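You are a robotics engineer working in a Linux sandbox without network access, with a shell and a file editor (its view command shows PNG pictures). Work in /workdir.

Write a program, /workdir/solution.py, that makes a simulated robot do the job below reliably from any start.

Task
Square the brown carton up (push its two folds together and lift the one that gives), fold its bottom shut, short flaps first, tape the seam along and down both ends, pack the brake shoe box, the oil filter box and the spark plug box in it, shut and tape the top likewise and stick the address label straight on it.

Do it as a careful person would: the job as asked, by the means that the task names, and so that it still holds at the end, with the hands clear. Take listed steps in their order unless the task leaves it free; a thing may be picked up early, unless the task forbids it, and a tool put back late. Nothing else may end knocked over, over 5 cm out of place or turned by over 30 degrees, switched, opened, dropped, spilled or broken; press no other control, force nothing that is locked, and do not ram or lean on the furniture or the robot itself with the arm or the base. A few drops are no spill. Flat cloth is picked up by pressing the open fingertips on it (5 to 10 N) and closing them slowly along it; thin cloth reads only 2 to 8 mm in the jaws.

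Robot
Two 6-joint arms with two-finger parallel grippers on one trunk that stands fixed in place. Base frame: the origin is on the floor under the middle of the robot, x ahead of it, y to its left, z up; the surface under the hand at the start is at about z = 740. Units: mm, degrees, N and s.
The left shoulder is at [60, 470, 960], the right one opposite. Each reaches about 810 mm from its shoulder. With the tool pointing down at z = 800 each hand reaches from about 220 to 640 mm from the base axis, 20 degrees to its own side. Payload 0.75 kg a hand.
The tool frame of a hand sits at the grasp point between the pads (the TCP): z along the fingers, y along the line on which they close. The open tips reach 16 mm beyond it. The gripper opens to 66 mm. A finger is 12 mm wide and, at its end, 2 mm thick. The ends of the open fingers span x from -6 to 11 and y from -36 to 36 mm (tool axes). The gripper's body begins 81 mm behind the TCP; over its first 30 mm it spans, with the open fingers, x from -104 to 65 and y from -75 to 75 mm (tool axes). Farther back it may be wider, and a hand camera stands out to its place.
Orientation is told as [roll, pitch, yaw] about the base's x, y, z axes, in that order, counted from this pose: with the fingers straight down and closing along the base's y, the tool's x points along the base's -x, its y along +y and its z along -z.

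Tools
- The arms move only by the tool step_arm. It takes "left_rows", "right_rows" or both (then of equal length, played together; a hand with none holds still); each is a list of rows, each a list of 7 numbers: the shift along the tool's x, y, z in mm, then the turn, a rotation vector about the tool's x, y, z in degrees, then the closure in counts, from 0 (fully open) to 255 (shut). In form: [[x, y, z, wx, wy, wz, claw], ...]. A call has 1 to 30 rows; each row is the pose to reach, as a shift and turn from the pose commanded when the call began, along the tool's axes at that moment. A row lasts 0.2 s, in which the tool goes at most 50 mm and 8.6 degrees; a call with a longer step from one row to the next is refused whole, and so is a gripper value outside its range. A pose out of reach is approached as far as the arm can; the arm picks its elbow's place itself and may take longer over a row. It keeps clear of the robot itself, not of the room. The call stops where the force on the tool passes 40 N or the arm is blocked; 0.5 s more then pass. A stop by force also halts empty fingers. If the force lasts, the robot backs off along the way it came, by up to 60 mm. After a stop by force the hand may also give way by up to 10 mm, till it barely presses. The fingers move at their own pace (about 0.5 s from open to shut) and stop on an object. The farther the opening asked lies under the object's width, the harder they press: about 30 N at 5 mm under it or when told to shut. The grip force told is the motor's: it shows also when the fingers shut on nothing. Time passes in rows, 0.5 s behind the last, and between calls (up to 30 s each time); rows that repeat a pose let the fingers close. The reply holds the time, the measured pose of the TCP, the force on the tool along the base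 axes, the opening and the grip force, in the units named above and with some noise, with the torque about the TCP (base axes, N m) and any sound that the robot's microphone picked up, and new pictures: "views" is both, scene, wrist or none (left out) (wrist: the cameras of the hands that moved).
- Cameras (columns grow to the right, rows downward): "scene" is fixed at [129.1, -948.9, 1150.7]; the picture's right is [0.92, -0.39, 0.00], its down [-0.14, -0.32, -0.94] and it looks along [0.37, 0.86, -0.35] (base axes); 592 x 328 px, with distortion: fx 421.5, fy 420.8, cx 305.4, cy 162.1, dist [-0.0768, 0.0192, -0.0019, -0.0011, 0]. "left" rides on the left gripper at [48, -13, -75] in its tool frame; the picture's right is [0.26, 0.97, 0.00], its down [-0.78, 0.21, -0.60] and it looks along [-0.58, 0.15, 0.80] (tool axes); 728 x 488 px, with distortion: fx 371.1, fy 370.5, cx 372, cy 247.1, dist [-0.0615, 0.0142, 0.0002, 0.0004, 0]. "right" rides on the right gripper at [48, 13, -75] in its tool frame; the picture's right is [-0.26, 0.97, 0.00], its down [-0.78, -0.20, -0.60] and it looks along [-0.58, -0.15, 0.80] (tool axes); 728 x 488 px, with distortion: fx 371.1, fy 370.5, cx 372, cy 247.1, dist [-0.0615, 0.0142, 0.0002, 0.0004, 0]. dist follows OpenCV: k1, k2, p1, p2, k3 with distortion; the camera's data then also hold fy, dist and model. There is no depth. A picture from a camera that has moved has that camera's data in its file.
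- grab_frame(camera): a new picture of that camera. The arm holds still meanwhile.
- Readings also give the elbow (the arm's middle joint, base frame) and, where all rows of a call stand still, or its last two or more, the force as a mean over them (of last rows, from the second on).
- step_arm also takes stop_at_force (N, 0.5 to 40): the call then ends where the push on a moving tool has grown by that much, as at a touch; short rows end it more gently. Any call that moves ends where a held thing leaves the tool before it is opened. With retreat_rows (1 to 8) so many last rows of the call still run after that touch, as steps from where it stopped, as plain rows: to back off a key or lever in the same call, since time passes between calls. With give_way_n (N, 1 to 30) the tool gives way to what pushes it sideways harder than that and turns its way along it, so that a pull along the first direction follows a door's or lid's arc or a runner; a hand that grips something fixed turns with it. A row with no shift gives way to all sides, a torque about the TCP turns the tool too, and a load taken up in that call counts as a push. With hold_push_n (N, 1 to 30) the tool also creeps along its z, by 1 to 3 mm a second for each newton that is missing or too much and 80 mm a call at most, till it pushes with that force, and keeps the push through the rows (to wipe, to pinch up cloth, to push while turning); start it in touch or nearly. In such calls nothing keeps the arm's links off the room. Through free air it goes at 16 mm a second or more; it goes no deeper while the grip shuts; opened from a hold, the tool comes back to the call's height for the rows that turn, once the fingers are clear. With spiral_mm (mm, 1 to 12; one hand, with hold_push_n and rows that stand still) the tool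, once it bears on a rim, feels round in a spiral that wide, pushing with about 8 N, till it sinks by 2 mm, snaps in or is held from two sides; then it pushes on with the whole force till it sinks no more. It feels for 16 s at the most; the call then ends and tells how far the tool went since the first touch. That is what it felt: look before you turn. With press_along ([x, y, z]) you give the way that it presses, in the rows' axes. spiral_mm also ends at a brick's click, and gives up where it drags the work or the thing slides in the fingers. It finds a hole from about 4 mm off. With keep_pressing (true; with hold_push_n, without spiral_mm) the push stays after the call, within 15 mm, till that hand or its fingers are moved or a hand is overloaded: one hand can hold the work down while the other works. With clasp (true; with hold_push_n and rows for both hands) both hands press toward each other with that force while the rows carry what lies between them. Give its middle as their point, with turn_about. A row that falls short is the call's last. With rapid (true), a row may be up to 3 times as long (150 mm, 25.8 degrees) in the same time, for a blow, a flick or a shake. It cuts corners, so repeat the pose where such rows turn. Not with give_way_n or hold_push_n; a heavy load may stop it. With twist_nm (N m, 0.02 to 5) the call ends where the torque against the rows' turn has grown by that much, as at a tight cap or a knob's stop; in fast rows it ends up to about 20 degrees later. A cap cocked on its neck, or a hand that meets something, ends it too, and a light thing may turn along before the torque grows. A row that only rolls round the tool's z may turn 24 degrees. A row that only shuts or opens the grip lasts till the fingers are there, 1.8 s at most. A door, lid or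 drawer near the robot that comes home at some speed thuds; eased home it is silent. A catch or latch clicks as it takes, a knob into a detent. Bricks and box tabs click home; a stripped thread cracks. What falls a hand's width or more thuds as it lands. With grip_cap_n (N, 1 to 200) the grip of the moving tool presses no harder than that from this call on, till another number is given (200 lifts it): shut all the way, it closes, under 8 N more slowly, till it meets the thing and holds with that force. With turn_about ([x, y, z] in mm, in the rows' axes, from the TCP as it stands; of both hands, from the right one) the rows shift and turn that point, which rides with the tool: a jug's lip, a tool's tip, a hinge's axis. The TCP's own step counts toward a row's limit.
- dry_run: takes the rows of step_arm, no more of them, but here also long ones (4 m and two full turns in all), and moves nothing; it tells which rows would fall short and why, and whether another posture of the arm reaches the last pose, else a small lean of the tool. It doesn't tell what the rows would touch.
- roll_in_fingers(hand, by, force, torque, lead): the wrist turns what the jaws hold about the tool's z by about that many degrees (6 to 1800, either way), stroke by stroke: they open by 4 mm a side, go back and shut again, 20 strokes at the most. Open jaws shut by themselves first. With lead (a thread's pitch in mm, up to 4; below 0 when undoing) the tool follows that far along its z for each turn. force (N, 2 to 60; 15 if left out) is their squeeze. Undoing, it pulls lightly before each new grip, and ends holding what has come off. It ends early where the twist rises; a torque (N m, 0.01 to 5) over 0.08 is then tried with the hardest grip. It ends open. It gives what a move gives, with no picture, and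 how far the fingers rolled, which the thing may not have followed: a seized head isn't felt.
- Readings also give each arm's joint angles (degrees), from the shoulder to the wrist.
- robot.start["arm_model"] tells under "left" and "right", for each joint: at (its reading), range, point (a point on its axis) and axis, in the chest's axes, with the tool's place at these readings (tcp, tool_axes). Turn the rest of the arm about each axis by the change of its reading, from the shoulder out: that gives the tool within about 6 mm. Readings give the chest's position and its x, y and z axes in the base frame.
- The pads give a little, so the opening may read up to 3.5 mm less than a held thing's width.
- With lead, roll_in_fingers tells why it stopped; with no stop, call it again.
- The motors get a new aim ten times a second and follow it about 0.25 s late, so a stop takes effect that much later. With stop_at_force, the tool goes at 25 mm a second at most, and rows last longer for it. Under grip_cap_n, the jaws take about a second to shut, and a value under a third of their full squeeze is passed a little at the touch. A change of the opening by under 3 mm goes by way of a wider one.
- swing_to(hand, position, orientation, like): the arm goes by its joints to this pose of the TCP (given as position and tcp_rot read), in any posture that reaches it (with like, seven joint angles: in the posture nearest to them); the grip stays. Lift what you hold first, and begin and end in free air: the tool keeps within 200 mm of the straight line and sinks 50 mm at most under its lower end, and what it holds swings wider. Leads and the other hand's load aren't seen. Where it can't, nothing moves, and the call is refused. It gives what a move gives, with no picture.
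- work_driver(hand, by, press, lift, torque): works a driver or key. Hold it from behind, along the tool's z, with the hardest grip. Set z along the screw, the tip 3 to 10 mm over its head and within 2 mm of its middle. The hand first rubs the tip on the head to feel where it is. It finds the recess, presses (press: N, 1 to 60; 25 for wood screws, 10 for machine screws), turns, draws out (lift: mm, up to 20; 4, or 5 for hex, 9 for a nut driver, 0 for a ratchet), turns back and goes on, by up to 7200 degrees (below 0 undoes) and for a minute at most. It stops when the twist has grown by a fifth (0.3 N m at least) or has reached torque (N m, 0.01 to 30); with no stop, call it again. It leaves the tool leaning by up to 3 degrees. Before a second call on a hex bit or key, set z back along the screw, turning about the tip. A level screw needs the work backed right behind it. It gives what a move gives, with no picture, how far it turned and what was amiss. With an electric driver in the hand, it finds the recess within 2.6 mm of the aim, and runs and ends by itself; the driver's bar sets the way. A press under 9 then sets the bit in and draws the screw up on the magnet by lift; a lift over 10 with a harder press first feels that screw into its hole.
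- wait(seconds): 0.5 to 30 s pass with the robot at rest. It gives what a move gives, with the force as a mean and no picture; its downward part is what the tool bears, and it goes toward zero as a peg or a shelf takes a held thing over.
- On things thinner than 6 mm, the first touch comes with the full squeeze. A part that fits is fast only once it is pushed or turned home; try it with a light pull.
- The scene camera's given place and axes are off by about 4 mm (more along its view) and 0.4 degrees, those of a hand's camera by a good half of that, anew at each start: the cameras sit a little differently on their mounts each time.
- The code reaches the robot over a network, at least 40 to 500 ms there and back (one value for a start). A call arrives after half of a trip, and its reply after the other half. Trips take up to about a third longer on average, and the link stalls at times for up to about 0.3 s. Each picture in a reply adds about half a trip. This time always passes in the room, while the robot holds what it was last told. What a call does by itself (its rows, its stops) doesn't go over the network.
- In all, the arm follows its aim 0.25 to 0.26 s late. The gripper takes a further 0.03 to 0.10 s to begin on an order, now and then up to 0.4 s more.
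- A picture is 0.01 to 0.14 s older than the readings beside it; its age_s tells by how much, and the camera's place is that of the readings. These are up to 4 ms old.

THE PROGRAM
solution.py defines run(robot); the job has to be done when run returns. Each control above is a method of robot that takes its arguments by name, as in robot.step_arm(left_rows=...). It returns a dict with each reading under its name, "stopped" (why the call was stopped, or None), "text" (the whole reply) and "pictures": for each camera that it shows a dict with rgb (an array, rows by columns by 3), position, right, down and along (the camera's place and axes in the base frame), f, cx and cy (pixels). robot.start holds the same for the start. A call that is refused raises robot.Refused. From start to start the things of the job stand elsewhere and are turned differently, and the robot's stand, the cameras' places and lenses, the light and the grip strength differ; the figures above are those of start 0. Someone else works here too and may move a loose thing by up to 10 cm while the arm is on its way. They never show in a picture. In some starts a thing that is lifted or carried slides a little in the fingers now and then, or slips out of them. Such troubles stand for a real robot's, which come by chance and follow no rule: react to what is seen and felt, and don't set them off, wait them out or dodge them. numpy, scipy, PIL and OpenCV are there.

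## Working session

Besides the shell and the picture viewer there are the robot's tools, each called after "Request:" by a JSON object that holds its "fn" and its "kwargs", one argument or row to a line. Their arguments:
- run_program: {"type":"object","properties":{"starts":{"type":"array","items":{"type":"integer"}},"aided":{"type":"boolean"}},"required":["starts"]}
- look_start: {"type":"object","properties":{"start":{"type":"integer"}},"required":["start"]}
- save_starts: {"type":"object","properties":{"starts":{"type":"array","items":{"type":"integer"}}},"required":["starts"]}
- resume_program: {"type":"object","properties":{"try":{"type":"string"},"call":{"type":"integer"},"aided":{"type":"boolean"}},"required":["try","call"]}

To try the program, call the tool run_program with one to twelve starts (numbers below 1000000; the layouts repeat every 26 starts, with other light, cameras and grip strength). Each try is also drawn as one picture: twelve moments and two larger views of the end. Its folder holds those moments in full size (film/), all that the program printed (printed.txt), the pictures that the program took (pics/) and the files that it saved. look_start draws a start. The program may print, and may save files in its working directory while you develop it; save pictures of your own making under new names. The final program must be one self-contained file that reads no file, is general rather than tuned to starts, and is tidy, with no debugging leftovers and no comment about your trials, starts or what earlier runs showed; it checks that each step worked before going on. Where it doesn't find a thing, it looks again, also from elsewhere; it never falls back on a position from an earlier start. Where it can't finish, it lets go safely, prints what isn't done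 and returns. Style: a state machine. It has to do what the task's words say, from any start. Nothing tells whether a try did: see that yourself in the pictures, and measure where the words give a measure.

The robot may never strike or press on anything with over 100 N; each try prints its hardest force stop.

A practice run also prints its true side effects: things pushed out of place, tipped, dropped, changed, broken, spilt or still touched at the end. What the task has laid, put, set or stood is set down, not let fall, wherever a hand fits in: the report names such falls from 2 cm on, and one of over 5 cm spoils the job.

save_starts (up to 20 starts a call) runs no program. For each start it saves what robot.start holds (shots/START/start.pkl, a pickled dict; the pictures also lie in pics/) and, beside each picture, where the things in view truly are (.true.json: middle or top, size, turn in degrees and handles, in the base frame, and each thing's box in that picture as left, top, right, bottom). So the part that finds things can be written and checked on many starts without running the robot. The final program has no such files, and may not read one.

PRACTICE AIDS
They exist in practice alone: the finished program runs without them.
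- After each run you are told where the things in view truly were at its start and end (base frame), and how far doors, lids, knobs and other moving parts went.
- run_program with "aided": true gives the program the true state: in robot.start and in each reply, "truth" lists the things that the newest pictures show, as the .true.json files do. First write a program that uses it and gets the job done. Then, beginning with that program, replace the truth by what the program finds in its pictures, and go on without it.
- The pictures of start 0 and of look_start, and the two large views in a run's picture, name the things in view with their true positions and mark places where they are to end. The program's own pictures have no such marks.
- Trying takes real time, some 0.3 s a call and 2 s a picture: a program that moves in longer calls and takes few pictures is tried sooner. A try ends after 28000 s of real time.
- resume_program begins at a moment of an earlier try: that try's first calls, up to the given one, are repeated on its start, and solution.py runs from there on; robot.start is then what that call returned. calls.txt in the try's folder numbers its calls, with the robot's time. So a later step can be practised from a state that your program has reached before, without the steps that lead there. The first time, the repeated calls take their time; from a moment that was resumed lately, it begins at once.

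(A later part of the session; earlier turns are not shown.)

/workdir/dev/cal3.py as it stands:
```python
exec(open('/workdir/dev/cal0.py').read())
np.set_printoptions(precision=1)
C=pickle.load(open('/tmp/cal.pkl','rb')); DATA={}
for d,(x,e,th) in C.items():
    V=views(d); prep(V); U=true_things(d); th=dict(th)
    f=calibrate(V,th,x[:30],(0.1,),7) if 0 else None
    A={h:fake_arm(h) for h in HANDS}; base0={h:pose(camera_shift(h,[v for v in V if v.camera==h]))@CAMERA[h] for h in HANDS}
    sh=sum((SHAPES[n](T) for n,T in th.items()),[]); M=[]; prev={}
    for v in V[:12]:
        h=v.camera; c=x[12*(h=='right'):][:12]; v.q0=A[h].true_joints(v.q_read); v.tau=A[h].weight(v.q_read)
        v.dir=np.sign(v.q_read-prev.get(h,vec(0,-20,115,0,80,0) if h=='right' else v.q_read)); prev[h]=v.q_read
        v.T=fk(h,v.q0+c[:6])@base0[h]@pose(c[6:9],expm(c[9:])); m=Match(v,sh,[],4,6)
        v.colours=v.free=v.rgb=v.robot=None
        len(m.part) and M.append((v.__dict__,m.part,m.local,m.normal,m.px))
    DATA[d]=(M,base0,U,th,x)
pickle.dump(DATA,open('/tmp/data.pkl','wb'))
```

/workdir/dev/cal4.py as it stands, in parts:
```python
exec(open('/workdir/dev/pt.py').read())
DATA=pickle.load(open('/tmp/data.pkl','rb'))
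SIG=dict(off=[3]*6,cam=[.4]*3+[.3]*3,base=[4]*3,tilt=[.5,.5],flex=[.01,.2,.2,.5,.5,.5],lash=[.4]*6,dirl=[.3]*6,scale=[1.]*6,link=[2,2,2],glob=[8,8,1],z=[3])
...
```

```bash
cd /workdir/dev; cat xf.py xg.py e_a.py dry.py; sed -i 's/M.append((v.__dict__/len(m.part) and M.append((v.__dict__/' cal3.py; time python3 cal3.py
```

```text
def others(b, h):
    o = b.arm[HANDS[h == 'left']]
    return hand_blocks(o.goal, o.width) + link_blocks(o.hand, o.q)
def without(K, side, end):
    B = K.blocks(); i = SIDES.index(side) * 3 + 1 + (end > 0)
    return B[:i] + B[i + 1:]
def foldkeys(b, h, K, side, mate, end, top, r=55, x=0, extra=None):
    W = b.things(); a0 = max(K.flaps[side, end], K.flaps[mate, end], 0)
    keys = []; dz = vec(0, 0, DZ[h]); extra = extra or [[]] * 20
    def pt(a, r, off): return apply(K.flap(side, end, a), (x, r, 1.5 + off)) + dz
    def toward(a): return -unit(K.flap(side, end, a)[:3, 2] * 0.5 + EZ * 0.6)
    def Ka(a): return K.but(flaps={(side, end): a, (mate, end): a})
    keys.append(pointing(pt(a0, r, 20), W + K.blocks() + extra[0], toward(a0), 60, touch=False))
    for a in np.linspace(a0, top, 2 + int((top - a0) / 20)):
        rr = r if a <= 90 else r - (a - 90) / 6
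        keys.append(pointing(pt(a, rr, 1), W + extra[len(keys)] + (Ka(a).blocks() if a == top else without(Ka(a), side, end)), toward(a), 60))
    p = pt(top, rr, 1); p[2] = K.T[2, 3] + (50 + 25 if top > 100 else 50 + 60)
    keys.append(pointing(p, W + extra[len(keys)] + Ka(top * .66).blocks(), toward(top), 60))
    return keys
def fold(b, sides, end, top, r=55, xs=(0, 0), leave=True):
    b.look(); K = b.carton(); t0 = time.time(); P = {}; Q = {}; extra = None
    for h, side, mate, x in zip(HANDS, sides, sides[::-1], xs):
        cost, P[h], Q[h] = choose(b.arm[h], foldkeys(b, h, K, side, mate, end, top, r, x, extra))
        extra = [hand_blocks(T, 0) for T in P[h]]
        print('plan', side, round(cost, 1), f'{time.time() - t0:.1f}s', [(T[:3, 2] * 10).round() for T in P[h][::2]])
    for h in HANDS: b.travel(h, P[h][0], b.things() + K.blocks(), q=Q[h], grip=SHUT)
    b.settle(*HANDS); n = len(P['left'])
    for i, j in ((1, 3), (3, 5), (5, n - 1)):
        if j > i: b.move(**{h: P[h][i:j] for h in HANDS}, speed=6, turn=4); b.show(f'fold {j}'); b.look()
    b.carton()
    if leave: b.move(**{h: P[h][-1] for h in HANDS}, speed=10); b.look()
def leaning(R, about_x=(0,), about_y=(0,), about_z=(0,)):
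    return np.array([R @ rx(a) @ ry(b) @ rz(c) for a in about_x for b in about_y for c in about_z])
def shortkeys(b, h, K, side, end, r=54):
    W = b.things(); out = K.wall(side)[:3, 2]; dz = vec(0, 0, DZ[h]); keys = []; push = []
    R = np.concatenate([leaning(aim(-EZ, s * out), s * np.arange(0, 25, 6), range(-24, 25, 6)) for s in (1, -1)])
    inner = np.where(R[:, :, 1] @ out > 0, -1, 1)
    def key(p, width, blocks, upright=0, **k):
        k['cost'] = np.tile(upright * (R[:, :, 2] @ out / 0.2) ** 2, 3)
        point = np.column_stack([3.5 + 0 * inner, inner * (width / 2 + 1), 14 + 0 * inner])
        return Key(np.concatenate([poses_at(p + dz + x * K.wall(side)[:3, 0], R, point) for x in (-12, 0, 12)]), W + blocks, width=width, **k)
    def Ka(a):
        B = K.but(flaps={('left', end): a, ('right', end): a}).blocks(); i = SIDES.index(side) * 3 + 1 + (end > 0)
        return B[:i] + B[i + 1:]
    keys.append(key(apply(K.flap(side, end, 0), (0, r, 22)), 66, K.blocks(), touch=False)); push.append(0 * EX)
    for a in (0, 15, 35, 55, 75, 95):
        F = K.flap(side, end, a)
        keys.append(key(apply(F, (0, r, 2.5)), 66, Ka(a))); push.append(-F[:3, 2] * (3.5 if a else 0))
    H = K.flap(side, end, 0)
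    keys.append(key(apply(H, (0, -34, -52)), 66, Ka(125), 2)); push.append(-2 * EZ)
    keys.append(key(apply(H, (0, -36, -16)), 17, [], 4)); push.append(-2 * EZ)
    return keys, push
def shortflaps(b, end):
    b.look(); K = b.carton(); P = {}; Q = {}; F = {}; t0 = time.time()
    for h in HANDS:
        keys, F[h] = shortkeys(b, h, K, h, end)
        keys[-1].blocks = b.things() + [B for i, B in enumerate(K.blocks()) if i // 3 in (0, 2)]
        cost, P[h], Q[h] = choose(b.arm[h], keys)
        print('plan', h, round(cost, 1), f'{time.time() - t0:.1f}s', [(T[:3, 2] * 10).round() for T in P[h][::2]], [len(k.options(h, b.arm[h].offset)[0]) for k in keys])
    for h in HANDS: b.travel(h, P[h][0], b.things() + K.blocks(), q=Q[h], grip=OPEN)
    b.settle(*HANDS)
    for i, j in ((1, 4), (4, 7), (7, 8)):
        b.move(**{h: P[h][i:j] for h in HANDS}, press={h: F[h][i:j] for h in HANDS}, speed=7, turn=4); b.show(f'fold {j}'); b.look()
    b.move(**{h: P[h][8] for h in HANDS}, grips={h: opening(17) for h in HANDS}, speed=7, hold=2); b.show('pinch'); b.look(); b.carton()
    b.move(**{h: P[h][7] for h in HANDS}, grips={h: OPEN for h in HANDS}, speed=7, press={h: 0 * EX for h in HANDS})
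    b.move(**{h: [P[h][6], pose([0, 0, 25]) @ P[h][6]] for h in HANDS}, speed=10); b.look(); b.carton()
def longflaps(b, end, xl=10, xr=-35, r=60, f=4.5):
    b.look(); K = b.carton(); W = b.things(); P = {}; Q = {}; F = {}; extra = [[]] * 20
    A = (0, 15, 35, 55, 72, 90)
    for h, side, x in (('left', 'front', xl), ('right', 'back', xr)):
        dz = vec(0, 0, DZ[h]); keys = []; F[h] = [0 * EX]
        x = x * (K.flap(side, end)[:3, 0] @ K.T[:3, 0])
        def pt(a, r, off): return apply(K.flap(side, end, a), (x, r, 1.5 + off)) + dz
        def toward(a): return -unit(K.flap(side, end, a)[:3, 2] * 0.5 + EZ * 0.5 + K.wall(side)[:3, 2] * 0.3)
        def Ka(a): return K.but(flaps={('front', end): a, ('back', end): a})
        keys.append(pointing(pt(0, r, 20), W + K.blocks() + extra[0], toward(0), 60, touch=False))
        for a in A:
            keys.append(pointing(pt(a, r, 1), W + extra[len(keys)] + (Ka(a).blocks() if a == 90 else without(Ka(a), side, end)), toward(a), 60))
            F[h].append(-K.flap(side, end, a)[:3, 2] * (f if a else 0))
        if h == 'left':
            keys.append(pointing(pt(90, 77 + 12, 1), W + Ka(90).blocks(), toward(90), 60))
        cost, P[h], Q[h] = choose(b.arm[h], keys)
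        extra = [hand_blocks(T, 0) for T in P[h]]
        print('plan', side, round(cost, 1), [(T[:3, 2] * 10).round() for T in P[h][::2]])
    for h in HANDS: b.travel(h, P[h][0], W + K.blocks(), q=Q[h], grip=SHUT)
    b.settle(*HANDS)
    for i, j in ((1, 3), (3, 5), (5, 7)):
        b.move(**{h: P[h][i:j] for h in HANDS}, press={h: F[h][i:j] for h in HANDS}, speed=6, turn=4); b.show(f'fold {j}'); b.look()
    K = b.carton()
    b.move(left=P['left'][7], press=dict(left=-5 * EZ), speed=4); b.show('slide'); b.look(); b.carton()
    b.move(right=pose([0, 0, 60]) @ b.right.goal, press=dict(right=0 * EX), speed=8); b.show('off'); b.look(); b.carton()

ROLLER = vec(142, -50, 29)
def gunpose(at, d, lean, n=EZ):
    """roller centre at `at`, travel direction d, handle leaning forward by lean"""
    x = -unit(n); y = -unit(d)
    return pose(at, np.column_stack([x, y, np.cross(x, y)]) @ rz(lean)) @ pose(-ROLLER)
def gunhold(b, g=None, look=True):
    """tool pose in gun frame, from truth"""
    if look: b.look()
    t = b.now['red tape gun']; A = inv(b.right.actual)
    c, h = apply(A, t['centre']), apply(A, t['handles'][0])
    d = unit(c - h); beta = math.degrees(math.atan2(d[2], -d[0])); play = math.degrees(math.asin(d[1])) - 10.3
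    G = (ry(-beta) @ DOWN).T @ rz(play); G = pose(c - G @ vec(0, 0, 29), G)
    H = inv(G); rol = apply(b.right.actual @ G, ROLLER)
    s = f'     gun beta {beta:.0f} play {play:.1f} tcp {H[:3, 3]}'
    if 'K' in b.__dict__: s += f' roller in K {apply(inv(b.K.T), rol)}'
    print(s)
    return H
def pickgun(b, G, g=-105, tilt=28):
    T = G @ pose([g, -19.5, 29], DOWN)
    b.move(right=pose([0,0,110]) @ T, grips=dict(right=60))
    b.move(right=T, speed=15); b.settle('right')
    b.grasp(right=SHUT); b.show('shut', ['right']); print(b.last['right_grasp_force'])
    b.right.load = (0.25, vec(0, 0, 0))
    b.move(right=G @ pose([g + 60, -19.5, 355 + g], ry(-tilt * .7) @ DOWN), speed=10)
    b.right.load = (0.46, vec(0, 0, 110))
    b.move(right=G @ pose([g + 80, -19.5, 435 + g], ry(-tilt) @ DOWN), speed=10); b.show('lifted', ['right'])
    return gunhold(b, g)
def gunblocks(b):
    G = b.right.goal @ inv(b.v['H'])
    return [block(G, (-153, -22), (-30, -9), (14, 44)), block(G, (-22, 94), (-46, 62), (0, 58)), block(G, (94, 154), (-62, -15), (0, 54))]
def peek(b, target, frm, h='left', more=[], dist=(200, 260), spread=40):
    W = b.things() + b.K.blocks() + more + others(b, h)
    C = AXES @ CAMERA[h][:3, :3] @ rx(14); along = C[:, :, 2]
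    off = np.degrees(np.arccos(np.clip(along @ -unit(frm), -1, 1))); k = off < spread
    P = np.concatenate([poses_at(0 * EX, AXES[k], CAMERA[h][:3, 3]) for d in dist])
    P[:, :3, 3] += np.concatenate([target - d * along[k] for d in dist])
    cost, T, q = choose(b.arm[h], [Key(P, W, np.tile(4 * (off[k] / spread) ** 2, len(dist)), 66, False)])
    print('peek', cost)
    assert b.travel(h, T[0], W, q=q, grip=OPEN); b.look(h)
def put_tip(b, h, p, n, f, toward=None, more=[], spread=60):
    K = b.K; W = b.things() + K.blocks() + more; dz = vec(0, 0, DZ[h]); toward = -n if toward is None else toward
    cost, P, q = choose(b.arm[h], [pointing(p + dz + 25 * n, W, toward, spread, touch=False), pointing(p + dz + n, W, toward, spread)])
    assert b.travel(h, P[0], W, q=q, grip=SHUT); b.settle(h); b.move(**{h: P[1]}, speed=5)
    if f: b.move(press={h: -f * n})
    return P
def lift_tip(b, h, P):
    b.move(press={h: 0 * EX}); b.move(**{h: P[0]}, speed=8)
def putgun(b, G):
    H = b.v['H']; beta = math.degrees(math.atan2((inv(H)[:3, :3] @ EX)[2], -(inv(H)[:3, :3] @ EX)[0]))
    def at(phi, tilt, up=0):
        return G @ pose(vec(150, 0, up) + ry(phi) @ (vec(H[0, 3], -19.5, H[2, 3]) - vec(150, 0, 0)), ry(-tilt) @ DOWN)
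    A = b.right.goal; B = at(70, beta - 70, 60); print(beta)
    b.move(right=[blend(A, B, s) for s in np.linspace(0, 1, 12)[1:]], speed=15); b.show('over', ['right'])
    b.move(right=at(70, beta - 70, 8), speed=8); b.show('nose', ['right']); gunhold(b)
    b.right.load = (0.25, 0 * EX)
    b.move(right=[at(p, (beta - 70) * p / 70) for p in np.linspace(70, 0, 10)], speed=10); b.show('laid', ['right']); b.look(); print(b.now['red tape gun'])
    b.right.load = (0, 0 * EX); b.grasp(right=60); b.move(right=pose([0, 0, 120]) @ b.right.goal); b.look(); print(b.now['red tape gun'])
def exp(b):
    b.look(); K = b.carton(); W = b.things()
    d = K.T[:3, 0]; c = K.T[:3, 3] + 52.5 * EZ - 35 * np.cross(EZ, d)
    def at(x, z, t=25): return tip(c + (x - 57) * d + z * EZ, d * math.cos(math.radians(t)) - EZ * math.sin(math.radians(t)), EZ, (3.5, 0, 15))
    def rep(t): b.show(t); b.look(); print(b.now.get('address label'))
    P = put_tip(b, 'right', c + 15 * d, EZ, 8, toward=-EZ - d, more=others(b, 'right'), spread=40); rep('pressed')
    for x in (8, 0, -10, -25, -50):
        b.move(left=at(x, 5), speed=4); rep(f'x {x}')
    lift_tip(b, 'right', P); rep('lifted')
    b.move(left=at(-80, 80), speed=10)
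    peek(b, c, -EX + 0.3 * EZ + 0.2 * EY, 'left', dist=(150, 200))
    b.move(left=pose([0, 80, 80]) @ b.left.goal)
    P = put_tip(b, 'right', c - 42 * d, EZ, 8, toward=-EZ - d, more=others(b, 'right'), spread=40); rep('pressed'); lift_tip(b, 'right', P); rep('lifted')
    peek(b, c, -EX + 0.3 * EZ + 0.2 * EY, 'left', dist=(150, 200))
# kinematic dry run of an experiment build: dry.py [start]
import sys, os, pickle
src = open('/workdir/solution.py').read()
os.makedirs('/tmp/dry', exist_ok=True); os.chdir('/tmp/dry')
exec(src)
class Fake:
    class Refused(Exception): pass
    def __init__(s, n):
        s.start = pickle.load(open(f'/workdir/shots/{n}/start.pkl', 'rb'))
        import json
        tr = []
        for c in ('scene', 'left', 'right'):
            d = json.load(open(f'/workdir/shots/{n}/pics/000_{c}.true.json')); tr += d if isinstance(d, list) else d['things']
        s.start['truth'] = tr
        if CK:
            import base64, zlib
            c = pickle.loads(zlib.decompress(base64.b64decode(CK))); s.start.update(c['last']); s.start['truth'] = list(c['now'].values())
        s.T = {h: read_pose(h, s.start) for h in HANDS}; s.q = {h: joints(h, s.start) for h in HANDS}; s.t = 0; s.w = dict(left=66, right=66)
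        if CK: s.T = {h: c['arms'][h]['sent'] for h in HANDS}
    def reply(s, pics=False):
        r = dict(s.start); r['t'] = s.t; r['stopped'] = None; r['text'] = ''
        if not pics: r['pictures'] = {}
        for h in HANDS:
            r[h + '_position'] = s.T[h][:3, 3]; r[h + '_tcp_rot'] = to_rpy(s.T[h][:3, :3]); r[h + '_gripper_width'] = s.w[h]
            r[h + '_joint angles'] = np.insert(s.q[h] * SIGN[h], 2, 0)
        return r
    def step_arm(s, left_rows=None, right_rows=None, **o):
        for h, rows in (('left', left_rows), ('right', right_rows)):
            if rows:
                T0 = s.T[h]
                for r in rows:
                    s.T[h] = T0 @ pose(r[:3], expm(r[3:6])); q = ik(h, s.T[h], s.q[h]); s.q[h] = s.q[h] if q is None else q
                s.w[h] = 66 * (1 - rows[-1][6] / 255)
        s.t += 0.2 * len(left_rows or right_rows) + 1
        return s.reply()
    def swing_to(s, hand, position, orientation, like):
        s.T[hand] = pose(position, from_rpy(orientation)); s.q[hand] = np.delete(like, 2) * SIGN[hand]; return s.reply()
    def grab_frame(s, camera): return s.reply(True)
    def wait(s, seconds): return s.reply()
def gunhold(b, g=0, look=0): return pose([-95, -19.5, 29], ry(-92) @ DOWN)
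DRY = True
run(Fake(int(sys.argv[1]) if len(sys.argv) > 1 else 11))
t = open('out.txt').read()
builtins.print('DRY: ' + (('FAIL ' + (['']+[l for l in t.split('\n') if l.startswith('#')])[-1][:30] + '\n' + '\n'.join(t.strip().split('\n')[-4:])) if 'Traceback' in t else 'ok'))
real	0m23.814s
user	0m20.327s
sys	0m3.638s
```

```bash
cd /workdir/dev; (timeout 250 python3 cal4.py , base,tilt flex lash scale > /tmp/c1.txt 2>&1 &) ; timeout 250 python3 cal4.py glob:glob free link dirl 2>&1; sleep 5; cat /tmp/c1.txt
```

```text
    _start0 glob [-2.3  0.4 -0.7] 
    _start1 glob [-1.  -1.9 -0. ] 
    start10 glob [-2.   2.7 -0.1] 
    start12 glob [ 0.  -5.1  0.9] 
    start13 glob [ 3.7 -0.6  0.2] 
    start17 glob [ 2.7 -1.2  0.3] 
    _start2 glob [ 6.6  1.8 -0.3] 
    start20 glob [ 4.1  1.4 -0.5] 
    start21 glob [-3.   0.  -0.6] 
    start22 glob [-6.3 -0.3 -0.5] 
    _start5 glob [ 1.1  0.9 -0.2] 
    _start6 glob [ 1.8  0.5 -0.2] 
['off', 'cam', 'glob'] fixed [48. 50. 37. 36. 47. 39. 57. 45. 40. 66. 44. 41.] 0.458
['off', 'cam'] free [48. 48. 37. 36. 44. 38. 57. 43. 38. 65. 43. 41.] 0.449
['off', 'cam', 'link'] fixed [40. 44. 38. 57. 43. 42. 62. 55. 58. 70. 44. 40.] 0.495
['off', 'cam', 'dirl'] fixed [44. 46. 44. 41. 36. 42. 50. 49. 48. 52. 43. 38.] 0.443
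['off', 'cam'] fixed [42. 51. 60. 63. 46. 43. 74. 64. 65. 79. 47. 44.] 0.565
['off', 'cam', 'base', 'tilt'] fixed [34. 41. 37. 31. 40. 36. 36. 35. 36. 48. 33. 31.] 0.364
['off', 'cam', 'flex'] fixed [41. 45. 47. 46. 47. 37. 48. 48. 49. 66. 43. 34.] 0.46
```

```bash
cd /workdir/dev; (timeout 280 python3 cal4.py base,tilt:base:tilt base > /tmp/c1.txt 2>&1 &) ; timeout 280 python3 cal4.py tilt base,tilt,free base,tilt,dirl,flex base,tilt,link 2>&1; cat /tmp/c1.txt
```

```text
['off', 'cam', 'tilt'] fixed [47. 51. 54. 55. 45. 41. 44. 44. 52. 70. 42. 33.] 0.481
['off', 'cam', 'base', 'tilt'] free [31. 39. 35. 30. 38. 35. 37. 34. 36. 44. 33. 30.] 0.352
['off', 'cam', 'base', 'tilt', 'dirl', 'flex'] fixed [25. 39. 28. 25. 29. 29. 28. 33. 28. 33. 28. 26.] 0.292
['off', 'cam', 'base', 'tilt', 'link'] fixed [33. 40. 33. 29. 33. 34. 33. 31. 35. 43. 32. 29.] 0.339
    _start0 base [ 6.6 -0.2 -0.5] base [-5.2  0.  -2.7] tilt [0.3 0.5] tilt [-0.1  0.5] 
    _start1 base [-1.4 -3.2  1.9] base [-1.6 -2.   0.4] tilt [0.4 0.3] tilt [ 0.1 -0.1] 
    start10 base [-1.6  2.6  2.6] base [-2.8  1.   1.8] tilt [0.  0.1] tilt [ 0.2 -0. ] 
    start12 base [-5.3 -4.7  0.1] base [ 8.3 -3.1 -0.4] tilt [0.4 0.2] tilt [-0.1  0.2] 
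    start13 base [ 0.3 -2.6  1.7] base [ 3.1  0.6 -0.9] tilt [0.2 0.1] tilt [ 0.1 -0.5] 
    start17 base [ 0.1 -1.1  1.5] base [ 3.2 -0.4 -0.8] tilt [0.1 0. ] tilt [-0.1 -0.3] 
    _start2 base [4.8 1.5 0.7] base [1.6 1.9 2.5] tilt [-0.3 -0.7] tilt [-0.  -0.3] 
    start20 base [ 2.1 -1.1  1.9] base [-1.8  1.7 -2.5] tilt [-0.  -0.7] tilt [-0.2 -0.3] 
    start21 base [ 1.4 -0.7  2.8] base [-5.3 -2.5  1.8] tilt [0.2 0.1] tilt [0.3 0.4] 
    start22 base [-4.6 -1.5  0.5] base [-12.8  -2.6   1.9] tilt [ 0.5 -0.4] tilt [ 0.5 -0.6] 
    _start5 base [ 4.3  1.8 -0. ] base [ 0.1 -2.   0.9] tilt [-0.2  0.3] tilt [0.3 0. ] 
    _start6 base [ 0.9 -1.   2.2] base [-1.4  1.2 -1.8] tilt [ 0.2 -0.4] tilt [ 0.1 -0.4] 
['off', 'cam', 'base', 'tilt'] fixed [34. 41. 37. 31. 40. 36. 36. 35. 36. 48. 33. 31.] 0.364
['off', 'cam', 'base'] fixed [42. 47. 38. 35. 44. 38. 43. 46. 41. 60. 42. 34.] 0.425
```

```bash
cd /workdir/dev; sed -i 's/^DATA=pickle/np.set_printoptions(precision=2,suppress=True,linewidth=250)\nDATA=pickle/' cal4.py; (timeout 280 python3 cal4.py base,tilt,lash,flex:lash base,tilt,scale base,tilt,flex > /tmp/c1.txt 2>&1 &) ; timeout 280 python3 cal4.py base,tilt,dirl,flex:dirl:flex base,tilt,dirl base,tilt,lash 2>&1; sleep 8; cat /tmp/c1.txt
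```

```text
    _start0 dirl [-0.03 -0.02 -0.01 -0.03 -0.04 -0.02] dirl [-0.02 -0.08 -0.08 -0.06 -0.02 -0.11] flex [ 0.   -0.01  0.15  0.08  0.28  0.  ] flex [ 0.    0.03  0.1  -0.1   0.57  0.  ] 
    _start1 dirl [-0.03  0.03  0.03 -0.03  0.02 -0.04] dirl [-0.03  0.03  0.06 -0.05  0.05  0.06] flex [ 0.   -0.07 -0.02  0.01 -0.11  0.  ] flex [ 0.    0.01  0.08 -0.2  -0.06  0.  ] 
    start10 dirl [ 0.04  0.08  0.08  0.03  0.06 -0.03] dirl [-0.03  0.05 -0.01  0.01 -0.01  0.19] flex [ 0.   -0.04  0.01 -0.21  0.09  0.  ] flex [ 0.   -0.07 -0.02  0.18 -0.15  0.  ] 
    start12 dirl [ 0.02  0.   -0.05  0.11 -0.09 -0.01] dirl [-0.04  0.02  0.04 -0.08  0.02 -0.09] flex [ 0.   -0.07  0.03  0.46 -0.22  0.  ] flex [ 0.   -0.03  0.08 -0.16  0.1   0.  ] 
    start13 dirl [0.06 0.   0.06 0.06 0.1  0.05] dirl [-0.04  0.03 -0.01 -0.09 -0.01  0.15] flex [ 0.   -0.07  0.02 -0.05 -0.03  0.  ] flex [ 0.   -0.03  0.05  0.12  0.03  0.  ] 
    start17 dirl [-0.03  0.01  0.04 -0.01  0.07  0.03] dirl [-0.01 -0.01  0.02  0.03  0.05  0.06] flex [ 0.   -0.05  0.04 -0.12  0.01  0.  ] flex [ 0.    0.02  0.1  -0.03  0.3   0.  ] 
    _start2 dirl [-0.05 -0.06 -0.04  0.05 -0.08 -0.04] dirl [ 0.13 -0.01  0.    0.17  0.05  0.  ] flex [ 0.    0.03  0.09 -0.17  0.    0.  ] flex [ 0.   -0.03  0.06 -0.1   0.03  0.  ] 
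    start20 dirl [ 0.05  0.03  0.07  0.08  0.07 -0.  ] dirl [-0.02  0.08  0.08  0.01  0.02  0.07] flex [ 0.   -0.    0.09 -0.63 -0.01  0.  ] flex [ 0.   -0.    0.12  0.22  0.38  0.  ] 
    start21 dirl [-0.01  0.01  0.04 -0.05  0.11  0.01] dirl [0.02 0.08 0.1  0.06 0.07 0.13] flex [ 0.   -0.02  0.12 -0.04 -0.09  0.  ] flex [ 0.    0.01 -0.02 -0.27 -0.19  0.  ] 
    start22 dirl [-0.03  0.03  0.05  0.08  0.11 -0.03] dirl [0.11 0.07 0.12 0.11 0.16 0.01] flex [ 0.   -0.01  0.03 -0.06  0.22  0.  ] flex [ 0.   -0.    0.14  0.13  0.35  0.  ] 
    _start5 dirl [-0.03  0.02  0.04 -0.    0.08  0.  ] dirl [ 0.    0.08  0.06 -0.01  0.08  0.03] flex [ 0.   -0.04 -0.01 -0.31 -0.04  0.  ] flex [ 0.    0.    0.06 -0.07  0.28  0.  ] 
    _start6 dirl [ 0.   -0.08  0.03  0.02  0.04  0.01] dirl [ 0.02 -0.   -0.01  0.03 -0.   -0.05] flex [ 0.   -0.01  0.05  0.01  0.37  0.  ] flex [ 0.   -0.05  0.06  0.22  0.25  0.  ] 
['off', 'cam', 'base', 'tilt', 'dirl', 'flex'] fixed [25. 39. 28. 25. 29. 29. 28. 33. 28. 33. 28. 26.] 0.292
['off', 'cam', 'base', 'tilt', 'dirl'] fixed [28. 40. 30. 28. 31. 28. 27. 33. 28. 34. 29. 27.] 0.302
['off', 'cam', 'base', 'tilt', 'lash'] fixed [31. 41. 36. 30. 39. 32. 34. 32. 34. 44. 32. 31.] 0.347
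    _start0 lash [ 0.   -0.   -0.   -0.    0.05  0.  ] lash [ 0.   -0.02  0.    0.1   0.    0.  ] 
    _start1 lash [ 0.    0.01  0.01  0.12 -0.03  0.  ] lash [ 0.   -0.01  0.01  0.   -0.03  0.  ] 
    start10 lash [ 0.    0.    0.01 -0.14  0.01  0.  ] lash [ 0.    0.01  0.01 -0.08 -0.05  0.  ] 
    start12 lash [ 0.    0.01  0.    0.12 -0.05  0.  ] lash [0.   0.   0.   0.02 0.   0.  ] 
    start13 lash [ 0.    0.01  0.   -0.18  0.07  0.  ] lash [ 0.    0.02  0.    0.04 -0.04  0.  ] 
    start17 lash [0.   0.   0.01 0.1  0.   0.  ] lash [ 0.   -0.    0.01 -0.06 -0.06  0.  ] 
    _start2 lash [ 0.    0.    0.01 -0.03  0.04  0.  ] lash [ 0.    0.    0.01 -0.05 -0.03  0.  ] 
    start20 lash [ 0.   -0.01 -0.   -0.19  0.03  0.  ] lash [ 0.   -0.01  0.01 -0.04  0.    0.  ] 
    start21 lash [ 0.   -0.    0.01  0.07  0.1   0.  ] lash [ 0.   -0.01  0.02 -0.07 -0.09  0.  ] 
    start22 lash [ 0.   -0.01  0.02  0.17  0.16  0.  ] lash [ 0.    0.03 -0.01 -0.01 -0.11  0.  ] 
    _start5 lash [ 0.   -0.01  0.01  0.12  0.06  0.  ] lash [ 0.    0.    0.01 -0.01 -0.08  0.  ] 
    _start6 lash [ 0.    0.01  0.   -0.02  0.08  0.  ] lash [ 0.    0.01  0.   -0.02  0.03  0.  ] 
['off', 'cam', 'base', 'tilt', 'lash', 'flex'] fixed [27. 40. 34. 27. 33. 30. 33. 31. 33. 39. 31. 28.] 0.322
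['off', 'cam', 'base', 'tilt', 'scale'] fixed [29. 38. 31. 28. 33. 31. 29. 31. 30. 39. 31. 29.] 0.315
['off', 'cam', 'base', 'tilt', 'flex'] fixed [28. 40. 34. 28. 35. 34. 35. 32. 36. 41. 33. 29.] 0.337
```

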